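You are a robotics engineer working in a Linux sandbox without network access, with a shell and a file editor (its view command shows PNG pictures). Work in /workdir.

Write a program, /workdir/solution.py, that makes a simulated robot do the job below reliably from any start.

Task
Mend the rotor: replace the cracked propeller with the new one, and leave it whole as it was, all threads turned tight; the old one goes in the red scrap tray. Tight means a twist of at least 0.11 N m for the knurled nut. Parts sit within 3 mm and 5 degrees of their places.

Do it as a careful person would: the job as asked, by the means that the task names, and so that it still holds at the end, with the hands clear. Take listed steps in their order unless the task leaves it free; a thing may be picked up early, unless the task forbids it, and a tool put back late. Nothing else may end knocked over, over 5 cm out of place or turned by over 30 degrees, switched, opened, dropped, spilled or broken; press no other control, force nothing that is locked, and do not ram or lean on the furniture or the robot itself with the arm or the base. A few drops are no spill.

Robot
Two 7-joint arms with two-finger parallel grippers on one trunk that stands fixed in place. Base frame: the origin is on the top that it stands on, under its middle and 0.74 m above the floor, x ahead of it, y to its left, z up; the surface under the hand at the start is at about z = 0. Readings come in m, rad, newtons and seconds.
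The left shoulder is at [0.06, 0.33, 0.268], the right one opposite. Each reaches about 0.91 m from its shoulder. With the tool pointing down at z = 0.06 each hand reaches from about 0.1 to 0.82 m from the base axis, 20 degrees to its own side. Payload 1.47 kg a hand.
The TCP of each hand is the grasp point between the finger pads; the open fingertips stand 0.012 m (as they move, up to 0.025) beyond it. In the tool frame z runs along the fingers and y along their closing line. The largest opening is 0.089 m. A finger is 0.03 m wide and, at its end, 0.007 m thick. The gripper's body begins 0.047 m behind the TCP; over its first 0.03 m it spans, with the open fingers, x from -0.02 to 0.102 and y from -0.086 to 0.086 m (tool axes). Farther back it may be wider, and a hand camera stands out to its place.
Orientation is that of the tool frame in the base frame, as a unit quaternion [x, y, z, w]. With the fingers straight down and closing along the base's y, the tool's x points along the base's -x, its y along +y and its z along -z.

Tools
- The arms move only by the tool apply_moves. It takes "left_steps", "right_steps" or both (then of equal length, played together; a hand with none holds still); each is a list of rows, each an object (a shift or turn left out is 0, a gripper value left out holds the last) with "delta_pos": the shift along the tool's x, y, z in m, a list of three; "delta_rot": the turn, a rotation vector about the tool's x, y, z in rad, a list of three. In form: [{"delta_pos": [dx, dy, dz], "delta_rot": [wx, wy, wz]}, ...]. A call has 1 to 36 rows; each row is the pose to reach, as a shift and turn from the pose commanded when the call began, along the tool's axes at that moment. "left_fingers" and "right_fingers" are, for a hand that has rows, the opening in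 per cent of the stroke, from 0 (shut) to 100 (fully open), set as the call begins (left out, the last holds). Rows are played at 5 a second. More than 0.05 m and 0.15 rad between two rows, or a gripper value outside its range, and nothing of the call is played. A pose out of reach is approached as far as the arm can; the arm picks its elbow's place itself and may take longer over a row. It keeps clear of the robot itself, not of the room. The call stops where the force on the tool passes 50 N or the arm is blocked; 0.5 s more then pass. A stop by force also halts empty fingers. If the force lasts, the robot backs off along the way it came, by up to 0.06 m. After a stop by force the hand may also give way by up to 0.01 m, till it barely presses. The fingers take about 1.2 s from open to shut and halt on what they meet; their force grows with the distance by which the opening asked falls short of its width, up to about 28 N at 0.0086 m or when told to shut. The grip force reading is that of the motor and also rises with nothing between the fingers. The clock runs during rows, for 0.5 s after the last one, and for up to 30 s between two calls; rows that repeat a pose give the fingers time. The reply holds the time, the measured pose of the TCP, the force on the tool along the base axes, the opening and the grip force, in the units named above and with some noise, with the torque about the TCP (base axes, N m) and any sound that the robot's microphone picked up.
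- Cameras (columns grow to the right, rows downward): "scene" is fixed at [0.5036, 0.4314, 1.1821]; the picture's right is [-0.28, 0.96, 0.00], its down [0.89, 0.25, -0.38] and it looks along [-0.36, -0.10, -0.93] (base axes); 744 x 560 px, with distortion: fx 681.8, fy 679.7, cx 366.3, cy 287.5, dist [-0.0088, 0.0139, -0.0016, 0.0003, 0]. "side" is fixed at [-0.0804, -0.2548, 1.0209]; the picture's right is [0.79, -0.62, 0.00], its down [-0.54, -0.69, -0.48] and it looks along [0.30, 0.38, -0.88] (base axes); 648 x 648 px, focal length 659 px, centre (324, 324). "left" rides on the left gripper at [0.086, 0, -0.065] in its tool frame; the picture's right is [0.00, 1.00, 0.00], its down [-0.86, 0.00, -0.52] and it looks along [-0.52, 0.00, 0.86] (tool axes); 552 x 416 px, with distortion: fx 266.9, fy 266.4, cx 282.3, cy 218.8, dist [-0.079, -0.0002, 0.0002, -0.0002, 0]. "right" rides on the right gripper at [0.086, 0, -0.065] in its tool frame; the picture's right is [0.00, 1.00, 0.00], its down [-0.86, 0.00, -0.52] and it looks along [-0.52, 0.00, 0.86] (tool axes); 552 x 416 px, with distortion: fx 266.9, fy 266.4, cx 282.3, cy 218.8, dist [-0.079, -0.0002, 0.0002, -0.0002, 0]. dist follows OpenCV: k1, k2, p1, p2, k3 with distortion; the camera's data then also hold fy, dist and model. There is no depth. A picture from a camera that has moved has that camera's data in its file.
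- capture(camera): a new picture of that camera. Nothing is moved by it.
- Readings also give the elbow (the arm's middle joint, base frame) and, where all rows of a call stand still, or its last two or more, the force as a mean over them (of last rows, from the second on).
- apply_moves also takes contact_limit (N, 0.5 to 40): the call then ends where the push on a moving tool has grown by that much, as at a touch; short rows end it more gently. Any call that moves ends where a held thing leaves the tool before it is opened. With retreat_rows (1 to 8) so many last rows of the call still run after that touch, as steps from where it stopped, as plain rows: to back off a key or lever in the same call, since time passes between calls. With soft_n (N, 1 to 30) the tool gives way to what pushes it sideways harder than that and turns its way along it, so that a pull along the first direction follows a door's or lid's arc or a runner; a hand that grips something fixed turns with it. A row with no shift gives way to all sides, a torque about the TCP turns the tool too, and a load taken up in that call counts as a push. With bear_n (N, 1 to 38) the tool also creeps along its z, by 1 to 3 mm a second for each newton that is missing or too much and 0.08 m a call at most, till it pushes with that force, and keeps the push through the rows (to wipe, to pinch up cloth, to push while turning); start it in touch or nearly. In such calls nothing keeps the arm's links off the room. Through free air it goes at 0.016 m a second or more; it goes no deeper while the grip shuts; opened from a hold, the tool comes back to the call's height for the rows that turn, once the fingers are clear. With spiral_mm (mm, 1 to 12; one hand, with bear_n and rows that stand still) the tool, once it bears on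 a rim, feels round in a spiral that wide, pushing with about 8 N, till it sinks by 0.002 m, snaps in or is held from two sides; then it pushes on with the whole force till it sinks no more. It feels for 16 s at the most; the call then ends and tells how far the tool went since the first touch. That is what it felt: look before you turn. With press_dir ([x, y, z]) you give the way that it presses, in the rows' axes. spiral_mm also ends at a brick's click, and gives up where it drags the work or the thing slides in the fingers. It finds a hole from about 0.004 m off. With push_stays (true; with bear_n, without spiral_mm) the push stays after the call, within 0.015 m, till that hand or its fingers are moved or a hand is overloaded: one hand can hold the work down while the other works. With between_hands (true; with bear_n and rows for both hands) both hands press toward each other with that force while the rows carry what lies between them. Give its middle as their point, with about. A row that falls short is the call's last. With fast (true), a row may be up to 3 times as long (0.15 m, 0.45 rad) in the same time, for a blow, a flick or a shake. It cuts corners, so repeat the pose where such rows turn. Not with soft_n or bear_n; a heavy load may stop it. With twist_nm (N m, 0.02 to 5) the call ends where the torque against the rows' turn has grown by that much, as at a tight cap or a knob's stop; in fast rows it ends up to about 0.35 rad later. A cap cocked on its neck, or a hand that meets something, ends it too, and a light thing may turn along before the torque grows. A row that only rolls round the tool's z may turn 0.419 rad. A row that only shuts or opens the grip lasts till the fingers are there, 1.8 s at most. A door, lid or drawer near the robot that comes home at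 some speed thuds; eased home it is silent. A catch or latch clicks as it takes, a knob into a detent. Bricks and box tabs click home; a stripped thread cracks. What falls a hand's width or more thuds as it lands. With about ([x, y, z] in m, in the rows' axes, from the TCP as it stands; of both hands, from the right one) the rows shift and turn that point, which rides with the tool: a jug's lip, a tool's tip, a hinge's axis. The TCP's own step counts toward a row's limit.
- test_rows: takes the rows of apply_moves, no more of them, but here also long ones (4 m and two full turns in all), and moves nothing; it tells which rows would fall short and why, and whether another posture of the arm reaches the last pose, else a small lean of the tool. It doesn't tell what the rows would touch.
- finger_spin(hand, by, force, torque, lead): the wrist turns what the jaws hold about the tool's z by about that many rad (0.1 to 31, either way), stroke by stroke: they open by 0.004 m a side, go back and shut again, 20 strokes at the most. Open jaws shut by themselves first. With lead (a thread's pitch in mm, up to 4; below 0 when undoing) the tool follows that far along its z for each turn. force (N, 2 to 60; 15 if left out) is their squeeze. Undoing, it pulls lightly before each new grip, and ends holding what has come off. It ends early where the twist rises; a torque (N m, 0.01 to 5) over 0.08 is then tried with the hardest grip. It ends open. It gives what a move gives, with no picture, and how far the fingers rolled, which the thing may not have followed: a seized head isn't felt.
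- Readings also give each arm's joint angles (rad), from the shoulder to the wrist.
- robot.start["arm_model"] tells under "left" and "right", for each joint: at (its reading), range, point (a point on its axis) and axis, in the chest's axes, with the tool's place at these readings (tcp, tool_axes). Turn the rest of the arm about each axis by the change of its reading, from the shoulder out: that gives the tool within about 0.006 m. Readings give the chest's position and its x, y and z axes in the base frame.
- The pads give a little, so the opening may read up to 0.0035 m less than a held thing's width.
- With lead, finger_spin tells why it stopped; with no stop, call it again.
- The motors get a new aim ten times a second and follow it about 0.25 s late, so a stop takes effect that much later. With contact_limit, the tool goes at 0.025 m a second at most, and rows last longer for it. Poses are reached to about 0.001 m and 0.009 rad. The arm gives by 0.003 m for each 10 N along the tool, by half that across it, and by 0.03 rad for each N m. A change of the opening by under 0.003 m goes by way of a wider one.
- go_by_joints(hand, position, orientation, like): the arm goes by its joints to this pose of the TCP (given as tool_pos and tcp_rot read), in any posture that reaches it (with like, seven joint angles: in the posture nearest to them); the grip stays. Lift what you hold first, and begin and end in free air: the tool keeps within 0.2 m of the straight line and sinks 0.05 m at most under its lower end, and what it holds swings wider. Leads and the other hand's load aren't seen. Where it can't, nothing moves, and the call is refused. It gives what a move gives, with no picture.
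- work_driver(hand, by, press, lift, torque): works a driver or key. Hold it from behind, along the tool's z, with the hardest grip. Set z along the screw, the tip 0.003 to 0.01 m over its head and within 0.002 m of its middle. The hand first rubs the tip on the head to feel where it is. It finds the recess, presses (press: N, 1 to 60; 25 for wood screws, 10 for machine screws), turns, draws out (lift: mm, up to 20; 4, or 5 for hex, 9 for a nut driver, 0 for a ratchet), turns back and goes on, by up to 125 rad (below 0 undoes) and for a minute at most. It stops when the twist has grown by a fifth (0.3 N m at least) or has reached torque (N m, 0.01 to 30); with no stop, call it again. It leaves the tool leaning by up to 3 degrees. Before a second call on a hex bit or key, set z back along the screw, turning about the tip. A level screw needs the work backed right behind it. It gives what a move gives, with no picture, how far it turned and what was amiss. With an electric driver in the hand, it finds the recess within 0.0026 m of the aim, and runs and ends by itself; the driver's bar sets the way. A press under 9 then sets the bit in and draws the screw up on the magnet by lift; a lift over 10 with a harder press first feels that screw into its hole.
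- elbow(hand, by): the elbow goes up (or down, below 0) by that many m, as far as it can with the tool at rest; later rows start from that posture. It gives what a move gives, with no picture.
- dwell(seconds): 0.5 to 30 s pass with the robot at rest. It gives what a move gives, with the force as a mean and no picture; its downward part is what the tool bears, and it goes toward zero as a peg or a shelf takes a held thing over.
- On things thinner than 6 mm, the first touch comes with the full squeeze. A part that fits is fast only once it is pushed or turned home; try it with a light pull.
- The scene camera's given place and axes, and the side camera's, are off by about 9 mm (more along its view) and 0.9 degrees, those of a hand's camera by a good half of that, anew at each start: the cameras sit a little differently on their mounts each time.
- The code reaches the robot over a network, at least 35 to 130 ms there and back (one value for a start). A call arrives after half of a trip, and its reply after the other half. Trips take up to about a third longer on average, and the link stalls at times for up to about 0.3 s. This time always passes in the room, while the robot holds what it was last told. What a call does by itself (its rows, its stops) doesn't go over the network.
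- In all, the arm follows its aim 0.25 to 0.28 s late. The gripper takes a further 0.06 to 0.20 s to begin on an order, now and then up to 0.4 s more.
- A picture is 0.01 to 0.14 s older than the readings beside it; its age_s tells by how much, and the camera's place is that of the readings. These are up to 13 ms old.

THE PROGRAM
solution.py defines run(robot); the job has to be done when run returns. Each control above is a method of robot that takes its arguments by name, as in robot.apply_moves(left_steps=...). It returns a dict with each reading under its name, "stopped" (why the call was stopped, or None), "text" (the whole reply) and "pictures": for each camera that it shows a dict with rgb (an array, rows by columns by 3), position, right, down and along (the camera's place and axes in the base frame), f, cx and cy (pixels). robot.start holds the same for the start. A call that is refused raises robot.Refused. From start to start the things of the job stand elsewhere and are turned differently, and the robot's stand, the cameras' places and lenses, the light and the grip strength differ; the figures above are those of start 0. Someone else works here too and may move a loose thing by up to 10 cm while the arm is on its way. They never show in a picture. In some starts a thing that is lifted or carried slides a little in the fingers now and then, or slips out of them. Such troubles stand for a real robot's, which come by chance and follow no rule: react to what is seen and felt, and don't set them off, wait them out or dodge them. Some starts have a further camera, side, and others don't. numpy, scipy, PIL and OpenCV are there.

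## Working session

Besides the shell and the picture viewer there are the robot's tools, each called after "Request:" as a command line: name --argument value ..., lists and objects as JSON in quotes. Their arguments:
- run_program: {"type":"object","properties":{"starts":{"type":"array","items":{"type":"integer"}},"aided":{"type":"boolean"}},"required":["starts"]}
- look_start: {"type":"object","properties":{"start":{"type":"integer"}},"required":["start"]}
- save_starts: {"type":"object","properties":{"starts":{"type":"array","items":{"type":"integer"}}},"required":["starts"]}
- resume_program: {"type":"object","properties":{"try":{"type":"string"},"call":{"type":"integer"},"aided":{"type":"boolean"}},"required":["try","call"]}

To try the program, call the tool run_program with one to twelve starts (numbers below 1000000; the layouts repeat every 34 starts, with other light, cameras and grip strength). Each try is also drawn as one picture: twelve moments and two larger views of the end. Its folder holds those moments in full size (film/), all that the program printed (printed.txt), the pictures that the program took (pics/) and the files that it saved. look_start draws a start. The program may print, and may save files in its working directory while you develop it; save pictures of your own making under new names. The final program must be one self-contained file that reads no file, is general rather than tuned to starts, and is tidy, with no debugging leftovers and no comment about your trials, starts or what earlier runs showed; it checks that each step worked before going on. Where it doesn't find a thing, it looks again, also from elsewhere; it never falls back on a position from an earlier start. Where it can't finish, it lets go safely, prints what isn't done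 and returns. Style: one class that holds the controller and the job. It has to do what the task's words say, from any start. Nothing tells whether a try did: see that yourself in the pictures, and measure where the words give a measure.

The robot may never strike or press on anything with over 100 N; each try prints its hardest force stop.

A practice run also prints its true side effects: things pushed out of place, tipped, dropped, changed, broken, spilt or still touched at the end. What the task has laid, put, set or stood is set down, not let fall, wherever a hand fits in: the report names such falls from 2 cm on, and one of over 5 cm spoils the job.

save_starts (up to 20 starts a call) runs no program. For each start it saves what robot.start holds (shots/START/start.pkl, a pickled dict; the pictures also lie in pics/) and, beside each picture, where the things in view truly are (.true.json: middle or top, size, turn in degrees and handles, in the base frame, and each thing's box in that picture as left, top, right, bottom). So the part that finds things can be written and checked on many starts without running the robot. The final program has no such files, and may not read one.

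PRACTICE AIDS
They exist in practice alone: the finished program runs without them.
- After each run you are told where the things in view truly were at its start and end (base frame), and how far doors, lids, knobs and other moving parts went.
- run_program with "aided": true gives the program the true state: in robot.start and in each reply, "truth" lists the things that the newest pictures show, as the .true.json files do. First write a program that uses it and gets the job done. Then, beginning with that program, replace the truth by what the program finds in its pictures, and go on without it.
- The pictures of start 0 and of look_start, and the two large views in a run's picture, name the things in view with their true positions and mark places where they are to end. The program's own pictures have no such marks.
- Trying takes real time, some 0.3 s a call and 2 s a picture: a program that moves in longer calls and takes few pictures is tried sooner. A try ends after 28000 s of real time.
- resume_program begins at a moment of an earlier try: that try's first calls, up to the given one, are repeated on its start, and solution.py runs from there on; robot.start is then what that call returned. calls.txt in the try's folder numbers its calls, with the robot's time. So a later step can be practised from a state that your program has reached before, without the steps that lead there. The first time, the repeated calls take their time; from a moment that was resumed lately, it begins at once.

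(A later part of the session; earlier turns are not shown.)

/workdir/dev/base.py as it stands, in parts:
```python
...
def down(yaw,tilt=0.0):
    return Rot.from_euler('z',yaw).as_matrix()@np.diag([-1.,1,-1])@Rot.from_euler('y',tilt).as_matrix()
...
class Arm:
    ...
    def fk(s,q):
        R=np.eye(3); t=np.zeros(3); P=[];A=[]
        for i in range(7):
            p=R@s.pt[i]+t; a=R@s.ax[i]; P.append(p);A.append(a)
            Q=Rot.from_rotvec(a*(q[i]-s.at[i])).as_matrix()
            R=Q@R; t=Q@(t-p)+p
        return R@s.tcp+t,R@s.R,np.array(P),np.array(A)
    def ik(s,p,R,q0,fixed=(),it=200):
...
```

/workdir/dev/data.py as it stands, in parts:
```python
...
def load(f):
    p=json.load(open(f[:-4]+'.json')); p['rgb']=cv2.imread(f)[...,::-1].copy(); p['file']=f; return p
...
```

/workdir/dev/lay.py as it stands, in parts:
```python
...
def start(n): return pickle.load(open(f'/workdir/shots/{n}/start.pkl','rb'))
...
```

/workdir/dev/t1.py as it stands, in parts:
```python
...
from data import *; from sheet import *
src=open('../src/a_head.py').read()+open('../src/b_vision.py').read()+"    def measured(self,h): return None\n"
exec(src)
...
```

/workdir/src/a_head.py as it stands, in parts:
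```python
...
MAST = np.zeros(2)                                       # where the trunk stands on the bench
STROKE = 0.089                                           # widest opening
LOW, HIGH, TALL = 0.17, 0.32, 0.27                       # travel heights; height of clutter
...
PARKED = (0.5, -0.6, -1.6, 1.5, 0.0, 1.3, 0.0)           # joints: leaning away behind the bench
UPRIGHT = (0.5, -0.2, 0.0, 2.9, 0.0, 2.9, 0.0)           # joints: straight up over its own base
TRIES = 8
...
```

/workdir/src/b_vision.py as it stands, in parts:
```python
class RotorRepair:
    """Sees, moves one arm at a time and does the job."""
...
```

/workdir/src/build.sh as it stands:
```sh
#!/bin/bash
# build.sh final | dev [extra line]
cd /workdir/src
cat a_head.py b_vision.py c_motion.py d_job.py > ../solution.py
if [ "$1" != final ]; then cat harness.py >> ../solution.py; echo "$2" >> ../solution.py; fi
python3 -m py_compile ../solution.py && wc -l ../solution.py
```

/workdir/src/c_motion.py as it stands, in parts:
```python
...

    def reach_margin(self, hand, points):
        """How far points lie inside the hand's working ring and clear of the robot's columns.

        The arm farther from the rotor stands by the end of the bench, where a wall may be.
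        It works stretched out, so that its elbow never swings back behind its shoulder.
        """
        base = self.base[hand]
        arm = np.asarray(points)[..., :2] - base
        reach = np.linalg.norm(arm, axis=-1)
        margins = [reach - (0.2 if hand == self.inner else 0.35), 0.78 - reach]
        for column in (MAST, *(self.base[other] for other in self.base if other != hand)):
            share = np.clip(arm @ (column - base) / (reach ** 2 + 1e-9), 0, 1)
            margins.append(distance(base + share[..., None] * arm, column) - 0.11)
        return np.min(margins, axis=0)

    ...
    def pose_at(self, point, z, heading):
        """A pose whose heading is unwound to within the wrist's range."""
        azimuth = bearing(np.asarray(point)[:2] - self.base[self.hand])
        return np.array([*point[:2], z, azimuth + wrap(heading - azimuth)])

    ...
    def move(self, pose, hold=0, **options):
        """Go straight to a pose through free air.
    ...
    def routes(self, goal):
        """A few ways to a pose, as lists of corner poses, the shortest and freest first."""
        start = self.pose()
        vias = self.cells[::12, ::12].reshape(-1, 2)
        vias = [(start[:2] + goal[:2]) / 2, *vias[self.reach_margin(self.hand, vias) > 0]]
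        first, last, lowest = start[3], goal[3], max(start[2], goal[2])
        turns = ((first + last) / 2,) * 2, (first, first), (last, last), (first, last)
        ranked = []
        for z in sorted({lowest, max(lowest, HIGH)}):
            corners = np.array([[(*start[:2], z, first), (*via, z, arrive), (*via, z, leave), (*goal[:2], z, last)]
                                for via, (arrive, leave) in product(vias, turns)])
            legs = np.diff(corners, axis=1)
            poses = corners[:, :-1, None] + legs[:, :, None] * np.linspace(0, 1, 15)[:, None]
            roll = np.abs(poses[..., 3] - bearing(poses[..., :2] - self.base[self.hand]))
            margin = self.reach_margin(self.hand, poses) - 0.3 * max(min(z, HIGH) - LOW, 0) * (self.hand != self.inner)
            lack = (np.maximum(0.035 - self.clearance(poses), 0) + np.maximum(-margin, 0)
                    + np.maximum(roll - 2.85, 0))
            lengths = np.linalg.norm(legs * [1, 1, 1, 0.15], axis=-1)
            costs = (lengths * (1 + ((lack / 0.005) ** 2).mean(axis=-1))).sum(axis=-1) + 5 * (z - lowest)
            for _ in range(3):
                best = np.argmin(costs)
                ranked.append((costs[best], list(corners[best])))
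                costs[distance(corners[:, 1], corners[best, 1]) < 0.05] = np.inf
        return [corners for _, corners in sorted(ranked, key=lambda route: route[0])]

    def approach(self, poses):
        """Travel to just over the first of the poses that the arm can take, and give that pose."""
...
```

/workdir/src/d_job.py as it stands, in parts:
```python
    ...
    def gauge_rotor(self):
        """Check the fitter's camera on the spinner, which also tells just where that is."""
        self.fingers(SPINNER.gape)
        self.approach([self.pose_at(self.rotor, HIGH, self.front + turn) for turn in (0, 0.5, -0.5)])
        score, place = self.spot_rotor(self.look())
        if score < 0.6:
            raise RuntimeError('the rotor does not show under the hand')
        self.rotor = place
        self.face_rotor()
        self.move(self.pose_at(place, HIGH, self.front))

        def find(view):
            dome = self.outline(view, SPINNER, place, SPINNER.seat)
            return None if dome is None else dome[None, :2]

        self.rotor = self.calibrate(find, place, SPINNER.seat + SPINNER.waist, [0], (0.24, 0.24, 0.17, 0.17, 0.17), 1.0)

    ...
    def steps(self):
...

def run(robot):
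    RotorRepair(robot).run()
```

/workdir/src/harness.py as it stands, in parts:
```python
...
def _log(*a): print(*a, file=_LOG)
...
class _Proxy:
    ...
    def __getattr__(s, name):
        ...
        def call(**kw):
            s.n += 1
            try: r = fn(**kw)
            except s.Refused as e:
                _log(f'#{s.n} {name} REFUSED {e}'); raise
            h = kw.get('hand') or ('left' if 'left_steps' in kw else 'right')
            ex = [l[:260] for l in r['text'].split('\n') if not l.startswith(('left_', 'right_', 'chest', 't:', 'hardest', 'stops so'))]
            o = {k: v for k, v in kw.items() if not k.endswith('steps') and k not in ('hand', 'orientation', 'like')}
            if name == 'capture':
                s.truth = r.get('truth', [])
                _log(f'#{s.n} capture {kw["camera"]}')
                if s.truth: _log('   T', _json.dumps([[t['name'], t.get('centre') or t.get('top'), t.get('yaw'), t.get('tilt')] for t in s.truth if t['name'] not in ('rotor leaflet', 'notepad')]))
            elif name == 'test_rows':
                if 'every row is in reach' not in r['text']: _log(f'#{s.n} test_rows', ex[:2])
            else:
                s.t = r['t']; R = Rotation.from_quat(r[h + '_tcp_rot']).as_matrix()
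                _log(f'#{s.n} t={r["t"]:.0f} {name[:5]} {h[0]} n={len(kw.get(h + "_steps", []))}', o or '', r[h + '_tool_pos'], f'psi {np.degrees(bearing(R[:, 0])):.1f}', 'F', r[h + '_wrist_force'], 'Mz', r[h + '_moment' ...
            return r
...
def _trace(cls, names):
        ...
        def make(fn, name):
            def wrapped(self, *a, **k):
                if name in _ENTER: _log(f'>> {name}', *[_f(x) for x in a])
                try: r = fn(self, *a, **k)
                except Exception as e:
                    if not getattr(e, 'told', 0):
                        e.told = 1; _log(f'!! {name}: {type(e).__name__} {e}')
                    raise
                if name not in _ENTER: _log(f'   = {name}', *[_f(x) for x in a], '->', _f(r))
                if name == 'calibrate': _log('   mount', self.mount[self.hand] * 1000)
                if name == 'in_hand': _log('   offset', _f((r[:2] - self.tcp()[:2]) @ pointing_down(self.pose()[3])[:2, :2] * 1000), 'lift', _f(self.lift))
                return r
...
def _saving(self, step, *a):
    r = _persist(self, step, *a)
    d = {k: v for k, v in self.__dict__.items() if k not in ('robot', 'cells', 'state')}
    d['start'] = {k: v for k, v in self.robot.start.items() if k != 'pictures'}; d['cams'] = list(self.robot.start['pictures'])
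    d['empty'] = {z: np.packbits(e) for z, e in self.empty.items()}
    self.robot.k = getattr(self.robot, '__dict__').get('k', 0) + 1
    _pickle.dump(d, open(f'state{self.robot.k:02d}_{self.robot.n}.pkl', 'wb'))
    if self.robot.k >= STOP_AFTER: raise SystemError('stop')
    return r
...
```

View /tmp/a.png

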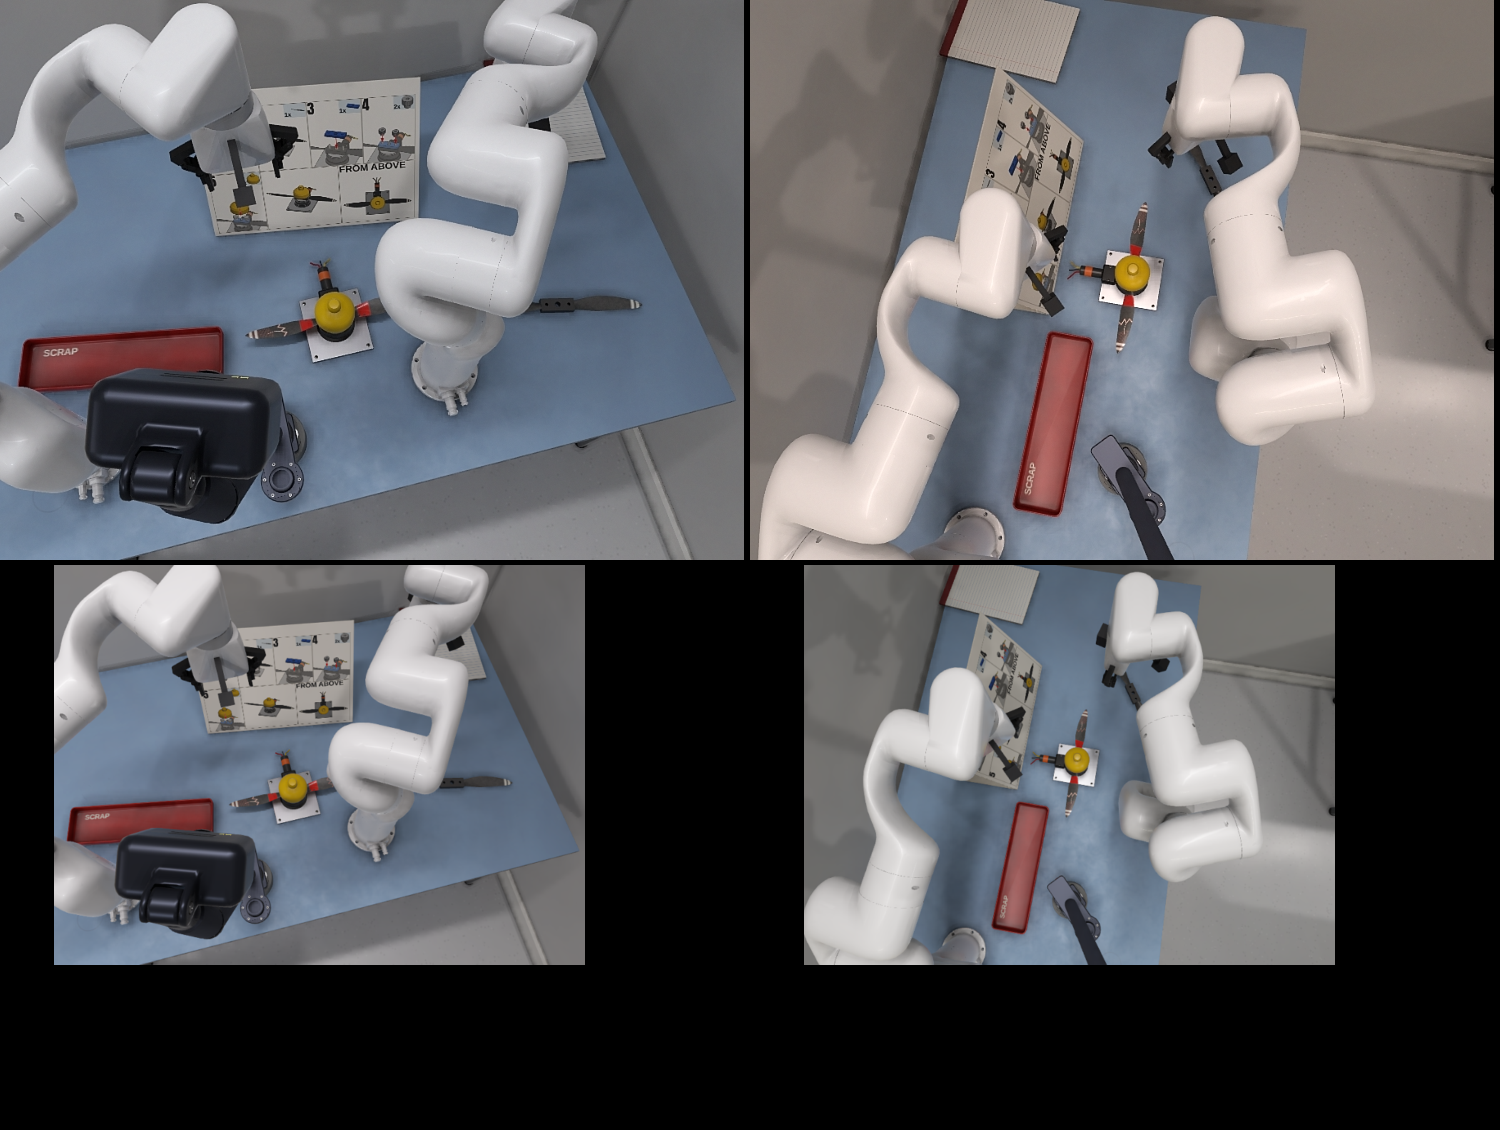

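```bash
cd /workdir; cat > /tmp/r.py <<'E'
import sys; sys.path.insert(0,'dev')
from base import *; from lay import *
for n in (7,9,27):
    s=start(n); L=Arm(s,'left')
    q=np.array(s['left_joint angles']); p=np.array(s['left_tool_pos']); p[2]=0.42
    q,e=L.ik(p,down(0),q); print(n,q)
    U=np.array([0.9,-0.2,0,2.9,0,2.9,0])
    for t in np.linspace(0,1,7):
        tcp,R,P,A=L.fk(q+(U-q)*t); print('  ',tcp,'z',R[:,2].round(2),'elbow',P[3].round(2),'wrist',P[5].round(2))
E
python3 /tmp/r.py
```

```text
7 [ 0.7899 -0.0124  0.1882  1.501   0.0024  1.6526 -2.1634]
   [ 0.3162 -0.0519  0.42  ] z [ 0. -0. -1.] elbow [0.09 0.29 0.56] wrist [0.27 0.01 0.67]
   [0.2645 0.0333 0.3421] z [-0.22  0.33 -0.92] elbow [0.08 0.3  0.56] wrist [0.28 0.01 0.6 ]
   [0.2053 0.1249 0.3051] z [-0.42  0.6  -0.68] elbow [0.08 0.3  0.56] wrist [0.28 0.02 0.53]
   [0.1478 0.2092 0.3063] z [-0.55  0.76 -0.33] elbow [0.07 0.31 0.56] wrist [0.27 0.04 0.46]
   [0.1004 0.2753 0.3371] z [-0.6   0.8   0.07] elbow [0.07 0.32 0.57] wrist [0.25 0.07 0.4 ]
   [0.0692 0.3172 0.3841] z [-0.55  0.7   0.46] elbow [0.06 0.33 0.57] wrist [0.22 0.12 0.34]
   [0.0569 0.3341 0.4325] z [-0.39  0.49  0.78] elbow [0.06 0.34 0.57] wrist [0.19 0.17 0.29]
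9 [ 0.7424  0.2248  0.1943  1.2094 -0.0435  1.7115 -2.2155]
   [ 0.3838 -0.0765  0.42  ] z [ 0. -0. -1.] elbow [0.14 0.24 0.54] wrist [ 0.34 -0.02  0.67]
   [0.3171 0.0049 0.3455] z [-0.23  0.33 -0.92] elbow [0.12 0.26 0.55] wrist [ 0.33 -0.02  0.6 ]
   [0.2456 0.0969 0.3102] z [-0.43  0.59 -0.68] elbow [0.11 0.27 0.56] wrist [ 0.32 -0.01  0.53]
   [0.1774 0.1847 0.3116] z [-0.56  0.76 -0.33] elbow [0.09 0.29 0.56] wrist [0.3  0.02 0.47]
   [0.12   0.2569 0.3413] z [-0.6   0.79  0.07] elbow [0.08 0.3  0.56] wrist [0.27 0.06 0.4 ]
   [0.0789 0.3071 0.3864] z [-0.55  0.7   0.46] elbow [0.07 0.32 0.57] wrist [0.23 0.11 0.34]
   [0.0568 0.334  0.4325] z [-0.39  0.49  0.78] elbow [0.06 0.34 0.57] wrist [0.19 0.17 0.29]
27 [ 0.5888 -0.0777  0.3342  1.5697  0.0257  1.6454 -2.2175]
   [ 0.319 -0.029  0.42 ] z [ 0. -0. -1.] elbow [0.07 0.3  0.56] wrist [0.27 0.03 0.67]
   [0.2638 0.0509 0.3417] z [-0.24  0.32 -0.92] elbow [0.07 0.31 0.56] wrist [0.28 0.03 0.6 ]
   [0.2017 0.1373 0.3045] z [-0.44  0.58 -0.68] elbow [0.06 0.31 0.57] wrist [0.28 0.03 0.53]
   [0.1427 0.217  0.3058] z [-0.58  0.74 -0.34] elbow [0.06 0.32 0.57] wrist [0.27 0.05 0.46]
   [0.0955 0.2796 0.3366] z [-0.62  0.78  0.07] elbow [0.06 0.32 0.57] wrist [0.25 0.08 0.4 ]
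   [0.0662 0.3189 0.3839] z [-0.56  0.69  0.46] elbow [0.06 0.33 0.57] wrist [0.22 0.12 0.34]
   [0.0567 0.3339 0.4325] z [-0.39  0.49  0.78] elbow [0.06 0.34 0.57] wrist [0.19 0.17 0.29]
```

```bash
cd /workdir; sed -i 's/U=np.array.*/U=np.array([0.9,-0.3,0,0.7,0,0.3,0])/' /tmp/r.py; python3 /tmp/r.py
```

```text
7 [ 0.7899 -0.0124  0.1882  1.501   0.0024  1.6526 -2.1634]
   [ 0.3162 -0.0519  0.42  ] z [ 0. -0. -1.] elbow [0.09 0.29 0.56] wrist [0.27 0.01 0.67]
   [ 0.3498 -0.0931  0.5307] z [ 0.23 -0.32 -0.92] elbow [0.08 0.3  0.56] wrist [0.25 0.04 0.73]
   [ 0.3621 -0.1033  0.6676] z [ 0.43 -0.59 -0.69] elbow [0.07 0.31 0.56] wrist [0.23 0.08 0.78]
   [ 0.3472 -0.0751  0.8155] z [ 0.56 -0.75 -0.34] elbow [0.06 0.32 0.57] wrist [0.19 0.13 0.83]
   [ 0.3029 -0.0066  0.9563] z [ 0.6  -0.8   0.06] elbow [0.05 0.33 0.57] wrist [0.16 0.19 0.87]
   [0.2313 0.0986 1.0718] z [ 0.54 -0.71  0.45] elbow [0.04 0.35 0.56] wrist [0.12 0.25 0.89]
   [0.1387 0.231  1.1467] z [ 0.4  -0.5   0.76] elbow [0.04 0.36 0.56] wrist [0.08 0.31 0.91]
9 [ 0.7424  0.2248  0.1943  1.2094 -0.0435  1.7115 -2.2155]
   [ 0.3838 -0.0765  0.42  ] z [ 0. -0. -1.] elbow [0.14 0.24 0.54] wrist [ 0.34 -0.02  0.67]
   [ 0.4073 -0.1107  0.5328] z [ 0.25 -0.31 -0.92] elbow [0.12 0.26 0.55] wrist [0.3  0.02 0.73]
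   [ 0.4075 -0.1164  0.6707] z [ 0.46 -0.57 -0.69] elbow [0.1  0.28 0.56] wrist [0.26 0.07 0.79]
   [ 0.3794 -0.0854  0.8187] z [ 0.59 -0.73 -0.34] elbow [0.08 0.3  0.56] wrist [0.22 0.12 0.83]
   [ 0.3219 -0.0146  0.959 ] z [ 0.62 -0.78  0.06] elbow [0.07 0.32 0.57] wrist [0.17 0.18 0.87]
   [0.2391 0.0935 1.0735] z [ 0.55 -0.7   0.45] elbow [0.05 0.34 0.57] wrist [0.12 0.24 0.9 ]
   [0.1385 0.2311 1.1467] z [ 0.4  -0.5   0.76] elbow [0.04 0.36 0.56] wrist [0.08 0.31 0.91]
27 [ 0.5888 -0.0777  0.3342  1.5697  0.0257  1.6454 -2.2175]
   [ 0.319 -0.029  0.42 ] z [ 0. -0. -1.] elbow [0.07 0.3  0.56] wrist [0.27 0.03 0.67]
   [ 0.3525 -0.0742  0.53  ] z [ 0.25 -0.31 -0.92] elbow [0.06 0.31 0.56] wrist [0.25 0.06 0.73]
   [ 0.3628 -0.0896  0.6667] z [ 0.45 -0.57 -0.69] elbow [0.06 0.32 0.57] wrist [0.22 0.09 0.78]
   [ 0.3449 -0.0669  0.8147] z [ 0.58 -0.74 -0.34] elbow [0.05 0.33 0.57] wrist [0.19 0.14 0.83]
   [ 0.2985 -0.0031  0.9558] z [ 0.61 -0.79  0.06] elbow [0.05 0.34 0.57] wrist [0.15 0.19 0.87]
   [0.2272 0.0991 1.0717] z [ 0.55 -0.71  0.45] elbow [0.04 0.35 0.56] wrist [0.11 0.25 0.89]
   [0.1384 0.2311 1.1469] z [ 0.4  -0.5   0.76] elbow [0.04 0.36 0.56] wrist [0.08 0.31 0.91]
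```

```bash
cd /workdir; python3 - <<'E'
import re
def sub(f,a,b):
    s=open(f).read(); assert s.count(a)==1,(f,a,s.count(a)); open(f,'w').write(s.replace(a,b))
sub('src/a_head.py',"UPRIGHT = (0.5, -0.2, 0.0, 2.9, 0.0, 2.9, 0.0) ","UPRIGHT = (0.9, -0.3, 0.0, 0.9, 0.0, 0.7, 0.0) ")
sub('src/c_motion.py','''    def reach_margin(self, hand, points):''','''    def reach_margin(self, hand, points, z=LOW):''')
sub('src/c_motion.py','''        margins = [reach - (0.2 if hand == self.inner else 0.35), 0.78 - reach]
''','''        least = 0.2 if hand == self.inner else 0.35 + 0.3 * np.clip(z - LOW, 0, HIGH - LOW)
        margins = [reach - least, 0.065 + np.sqrt(ARM ** 2 - z ** 2) - reach]
''')
sub('src/c_motion.py','''self.reach_margin(self.hand, poses) - 0.3 * max(min(z, HIGH) - LOW, 0) * (self.hand != self.inner)''','''self.reach_margin(self.hand, poses, z)''')
sub('src/a_head.py','''STROKE = 0.089 ''','''ARM = 0.65                                               # from the shoulder to the wrist
STROKE = 0.089 ''')
sub('src/d_job.py','''self.approach([self.pose_at(self.rotor, HIGH, self.front + turn) for turn in (0, 0.5, -0.5)])''','''self.approach([self.pose_at(self.rotor, z, self.front) for z in (0.26, 0.2)])''')
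sub('src/d_job.py','''        self.move(self.pose_at(place, HIGH, self.front))
''','''        self.approach([self.pose_at(place, 0.22, self.front)])
''')
sub('src/d_job.py','''(0.24, 0.24, 0.17, 0.17, 0.17)''','''(0.23, 0.23, 0.17, 0.17, 0.17)''')
sub('src/harness.py','''def run(robot):
    p = _Proxy(robot); t = _time.time(); c = _time.process_time()
    try: RotorRepair(p).run()
''','''RESUME = None
def run(robot):
    p = _Proxy(robot); t = _time.time(); c = _time.process_time()
    try:
        if RESUME:
            d = _pickle.load(open(RESUME, 'rb')); k, p.n = map(int, RESUME.split('state')[-1][:-4].split('_')); p.k = k
            p.start = dict(d.pop('start'), pictures=dict.fromkeys(d.pop('cams')))
            job = RotorRepair(p); shape = job.cells.shape[:2]
            d['empty'] = {z: np.unpackbits(e)[:shape[0] * shape[1]].reshape(shape).astype(bool) for z, e in d['empty'].items()}
            job.__dict__.update(d); job.state = d['_state']; steps = job.steps()[k:]; job.steps = lambda: steps
            job.run()
        else: RotorRepair(p).run()
''')
sub('src/harness.py',"""    d['empty'] = {z: np.packbits""","""    d.pop('steps', 0); d['_state'] = {k: v for k, v in self.state.items() if k != 'pictures'}
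    d['empty'] = {z: np.packbits""")
sub('src/harness.py',"""('left_', 'right_', 'chest', 't:', 'hardest', 'stops so')""","""('left_', 'right_', 'chest', 't:', 'hardest', 'stops so', 'left joints allow', 'right joints allow')""")
sub('src/harness.py',"""                if s.truth: _log('   T', _json.dumps([[t['name'], t.get('centre') or t.get('top'), t.get('yaw'), t.get('tilt')] for t in s.truth if t['name'] not in ('rotor leaflet', 'notepad')]))
""","""                now = [(t['name'], str(t.get('centre') or t.get('top')), t.get('yaw'), t.get('tilt')) for t in s.truth]
                new = [x for x in now if x not in s.known]; s.known = [x for x in s.known if x[0] not in [y[0] for y in new] or x[0] == 'knurled nut'][-30:] + new
                if new: _log('   T', *[' '.join(map(str, x)) + ';' for x in new])
""")
sub('src/harness.py',"s.t = 0\n","s.t = 0; s.known = []\n")
sub('src/harness.py',"if name not in _ENTER: _log(f'   = {name}'","if name not in _ENTER and not (name in ('spot', 'spot_rotor') and r[0] < 0.4): _log(f'   = {name}'")
E
src/build.sh dev "TRIES=2"
```

```text
1144 ../solution.py
```

Request:
run_program --starts '[1,7,9,23]' --aided true

```text
start 1: the program ran to its end; ended at 34 s after 35 calls; force stops 0; side effects: none; picture: runs/035_start1/film.png
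truly, at the start (base frame, m): new propeller middle [0.172, -0.106, 0.007], turned -67.0 degrees; clamp plate middle [0.245, 0.3, 0.059], turned -90.0 degrees; spinner middle [0.245, 0.3, 0.091], turned -90.0 degrees; cracked propeller middle [0.245, 0.3, 0.049], turned -90.0 degrees; red scrap tray top [0.173, 0.689, 0.004], turned -71.0 degrees; rotor leaflet middle [0.496, 0.386, 0.133], turned -80.0 degrees
truly, at the end (base frame, m): new propeller middle [0.172, -0.106, 0.007], turned -67.0 degrees; spinner middle [0.245, 0.3, 0.091], turned -90.0 degrees; cracked propeller middle [0.245, 0.3, 0.049], turned -90.0 degrees; red scrap tray top [0.173, 0.689, 0.004], turned -71.0 degrees; rotor leaflet middle [0.496, 0.386, 0.133], turned -80.0 degrees; scrap tray middle [0.173, 0.689, 0.015], turned -71.0 degrees
Trying again: the right arm cannot get to where it is needed.
Stopped: the right arm cannot get to where it is needed. Not done: measure the rotor; make room on the bench; take off the spinner; measure the studs; take off the first nut; take off the second nut; take off the plate; take off the cracked propeller; scrap the cracked propeller; fit the new propeller; fit the plate; tighten the first nut; tighten the second nut; fit the spinner.
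calls 35 sim 33 real 48 cpu 10

start 7: the program ran to its end; ended at 917 s after 445 calls; force stops 0; side effects: none; picture: runs/035_start7/film.png
truly, at the start (base frame, m): new propeller middle [0.13, -0.583, 0.007], turned 78.0 degrees; clamp plate middle [0.195, -0.15, 0.059], turned -90.0 degrees; spinner middle [0.195, -0.15, 0.091], turned -90.0 degrees; cracked propeller middle [0.195, -0.15, 0.049], turned -90.0 degrees; red scrap tray top [0.217, 0.252, 0.004], turned -99.0 degrees; rotor leaflet middle [0.506, -0.175, 0.133], turned -98.0 degrees; notepad middle [0.59, -0.72, 0.004], turned -96.0 degrees
truly, at the end (base frame, m): new propeller middle [0.195, -0.15, 0.049], turned 90.0 degrees; spinner middle [0.195, -0.15, 0.091], turned -90.0 degrees; cracked propeller middle [0.211, 0.251, 0.011], turned -99.0 degrees; red scrap tray top [0.217, 0.252, 0.004], turned -99.0 degrees; rotor leaflet middle [0.506, -0.175, 0.133], turned -98.0 degrees
The rotor is mended and the cracked propeller lies in the scrap tray.
calls 445 sim 917 real 863 cpu 22

start 9: the program ran to its end; ended at 870 s after 436 calls; force stops 0; side effects: none; picture: runs/035_start9/film.png
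truly, at the start (base frame, m): new propeller middle [0.401, -0.539, 0.007], turned -13.0 degrees; spinner middle [0.315, -0.251, 0.091], turned -45.0 degrees; cracked propeller middle [0.315, -0.251, 0.049], turned -45.0 degrees; red scrap tray top [0.16, 0.061, 0.004], turned -46.0 degrees; rotor leaflet middle [0.573, -0.139, 0.133], turned -45.0 degrees; scrap tray middle [0.16, 0.061, 0.015], turned -46.0 degrees
truly, at the end (base frame, m): new propeller middle [0.315, -0.252, 0.049], turned 134.0 degrees; spinner middle [0.315, -0.251, 0.091], turned -45.0 degrees; cracked propeller middle [0.156, 0.06, 0.011], turned -46.0 degrees; red scrap tray top [0.16, 0.061, 0.004], turned -46.0 degrees; rotor leaflet middle [0.573, -0.139, 0.133], turned -45.0 degrees; scrap tray middle [0.16, 0.061, 0.015], turned -46.0 degrees
The rotor is mended and the cracked propeller lies in the scrap tray.
calls 436 sim 870 real 821 cpu 22

start 23: the program ran to its end; ended at 34 s after 34 calls; force stops 0; side effects: none; picture: runs/035_start23/film.png
truly, at the start (base frame, m): new propeller middle [0.189, -0.141, 0.007], turned 95.0 degrees; clamp plate middle [0.195, 0.3, 0.059], turned -90.0 degrees; spinner middle [0.195, 0.3, 0.091], turned -90.0 degrees; cracked propeller middle [0.195, 0.3, 0.049], turned -90.0 degrees; red scrap tray top [0.234, 0.686, 0.004], turned -79.0 degrees; scrap tray middle [0.234, 0.686, 0.015], turned -79.0 degrees
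truly, at the end (base frame, m): new propeller middle [0.189, -0.141, 0.007], turned 95.0 degrees; clamp plate middle [0.195, 0.3, 0.059], turned -90.0 degrees; spinner middle [0.195, 0.3, 0.091], turned -90.0 degrees; cracked propeller middle [0.195, 0.3, 0.049], turned -90.0 degrees; red scrap tray top [0.234, 0.686, 0.004], turned -79.0 degrees; scrap tray middle [0.234, 0.686, 0.015], turned -79.0 degrees
Trying again: the right arm cannot get to where it is needed.
Stopped: the right arm cannot get to where it is needed. Not done: measure the rotor; make room on the bench; take off the spinner; measure the studs; take off the first nut; take off the second nut; take off the plate; take off the cracked propeller; scrap the cracked propeller; fit the new propeller; fit the plate; tighten the first nut; tighten the second nut; fit the spinner.
calls 34 sim 33 real 46 cpu 11
```

```bash
cd /workdir; tail -22 runs/035_start1/log.txt | cut -c1-260; tail -8 runs/035_start23/log.txt | cut -c1-260
```

```text
   = spot left tray [ 0.245   0.3    -1.5497] 0.6000 -> [0.4528,[0.2026 0.6824 1.8378]]
   = spot right tray [ 0.245   0.3    -1.5497] 0.6000 -> [0.9036,[0.1636 0.702  1.9297]]
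   = spot scene tray [ 0.245   0.3    -1.5497] 0.6000 -> [0.6640,[0.1792 0.7307 1.8838]]
   = spot scene tray [ 0.245   0.3    -1.5497] 0.6000 -> [0.9042,[0.1908 0.6688 1.8378]]
>> gauge_rotor
#22 t=31 apply r n=5 {'right_fingers': 60.67415730337079} [0.3874, 0.0556, 0.3301] psi -84.9 F [0.9, 1.9, 0.5] Mz 0.0 op 0.054 
#23 test_rows ['right hand would fall short: row 5 (row 5: the arm is stretched; short by 0.014 m and 0.0 rad; another posture of the arm reaches the last pose)']
#24 test_rows ['right hand would fall short: row 5 (row 5: the arm is stretched; short by 0.015 m and 0.0 rad; another posture of the arm reaches the last pose)']
#25 test_rows ['right hand would fall short: row 5 (row 5: the arm is stretched; short by 0.015 m and 0.0 rad; another posture of the arm reaches the last pose)']
#26 test_rows ['right hand would fall short: row 5 (row 5: the arm is stretched; short by 0.014 m and 0.0 rad; another posture of the arm reaches the last pose)']
#27 test_rows ['right hand would fall short: row 5 (row 5: the arm is stretched; short by 0.015 m and 0.0 rad; another posture of the arm reaches the last pose)']
#28 test_rows ['right hand would fall short: row 5 (row 5: the arm is stretched; short by 0.015 m and 0.0 rad; another posture of the arm reaches the last pose)']
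!! gauge_rotor: RuntimeError the right arm cannot get to where it is needed
>> gauge_rotor
#29 t=33 apply r n=5 {'right_fingers': 60.67415730337079} [0.3874, 0.0555, 0.3301] psi -84.9 F [0.4, 0.8, 0.8] Mz 0.0 op 0.054 
#30 test_rows ['right hand would fall short: row 5 (row 5: the arm is stretched; short by 0.014 m and 0.0 rad; another posture of the arm reaches the last pose)']
#31 test_rows ['right hand would fall short: row 5 (row 5: the arm is stretched; short by 0.015 m and 0.0 rad; another posture of the arm reaches the last pose)']
#32 test_rows ['right hand would fall short: row 5 (row 5: the arm is stretched; short by 0.015 m and 0.0 rad; another posture of the arm reaches the last pose)']
#33 test_rows ['right hand would fall short: row 5 (row 5: the arm is stretched; short by 0.014 m and 0.0 rad; another posture of the arm reaches the last pose)']
#34 test_rows ['right hand would fall short: row 5 (row 5: the arm is stretched; short by 0.015 m and 0.0 rad; another posture of the arm reaches the last pose)']
#35 test_rows ['right hand would fall short: row 5 (row 5: the arm is stretched; short by 0.015 m and 0.0 rad; another posture of the arm reaches the last pose)']
!! gauge_rotor: RuntimeError the right arm cannot get to where it is needed
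#28 t=33 apply r n=5 {'right_fingers': 60.67415730337079} [0.3145, 0.0588, 0.3974] psi -77.9 F [-0.2, 0.0, -0.4] Mz -0.05 op 0.0539 
#29 test_rows ['right hand would fall short: row 5, 6 (row 5: the arm is stretched; short by 0.041 m and 0.0 rad; another posture of the arm reaches the last pose)']
#30 test_rows ['right hand would fall short: row 5, 6 (row 5: the arm is stretched; short by 0.041 m and 0.0 rad; another posture of the arm reaches the last pose)']
#31 test_rows ['right hand would fall short: row 5, 6 (row 5: the arm is stretched; short by 0.043 m and 0.0 rad; another posture of the arm reaches the last pose)']
#32 test_rows ['right hand would fall short: row 5, 6 (row 5: the arm is stretched; short by 0.041 m and 0.0 rad; another posture of the arm reaches the last pose)']
#33 test_rows ['right hand would fall short: row 5, 6 (row 5: the arm is stretched; short by 0.041 m and 0.0 rad; another posture of the arm reaches the last pose)']
#34 test_rows ['right hand would fall short: row 5, 6 (row 5: the arm is stretched; short by 0.043 m and 0.0 rad; another posture of the arm reaches the last pose)']
!! gauge_rotor: RuntimeError the right arm cannot get to where it is needed
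```

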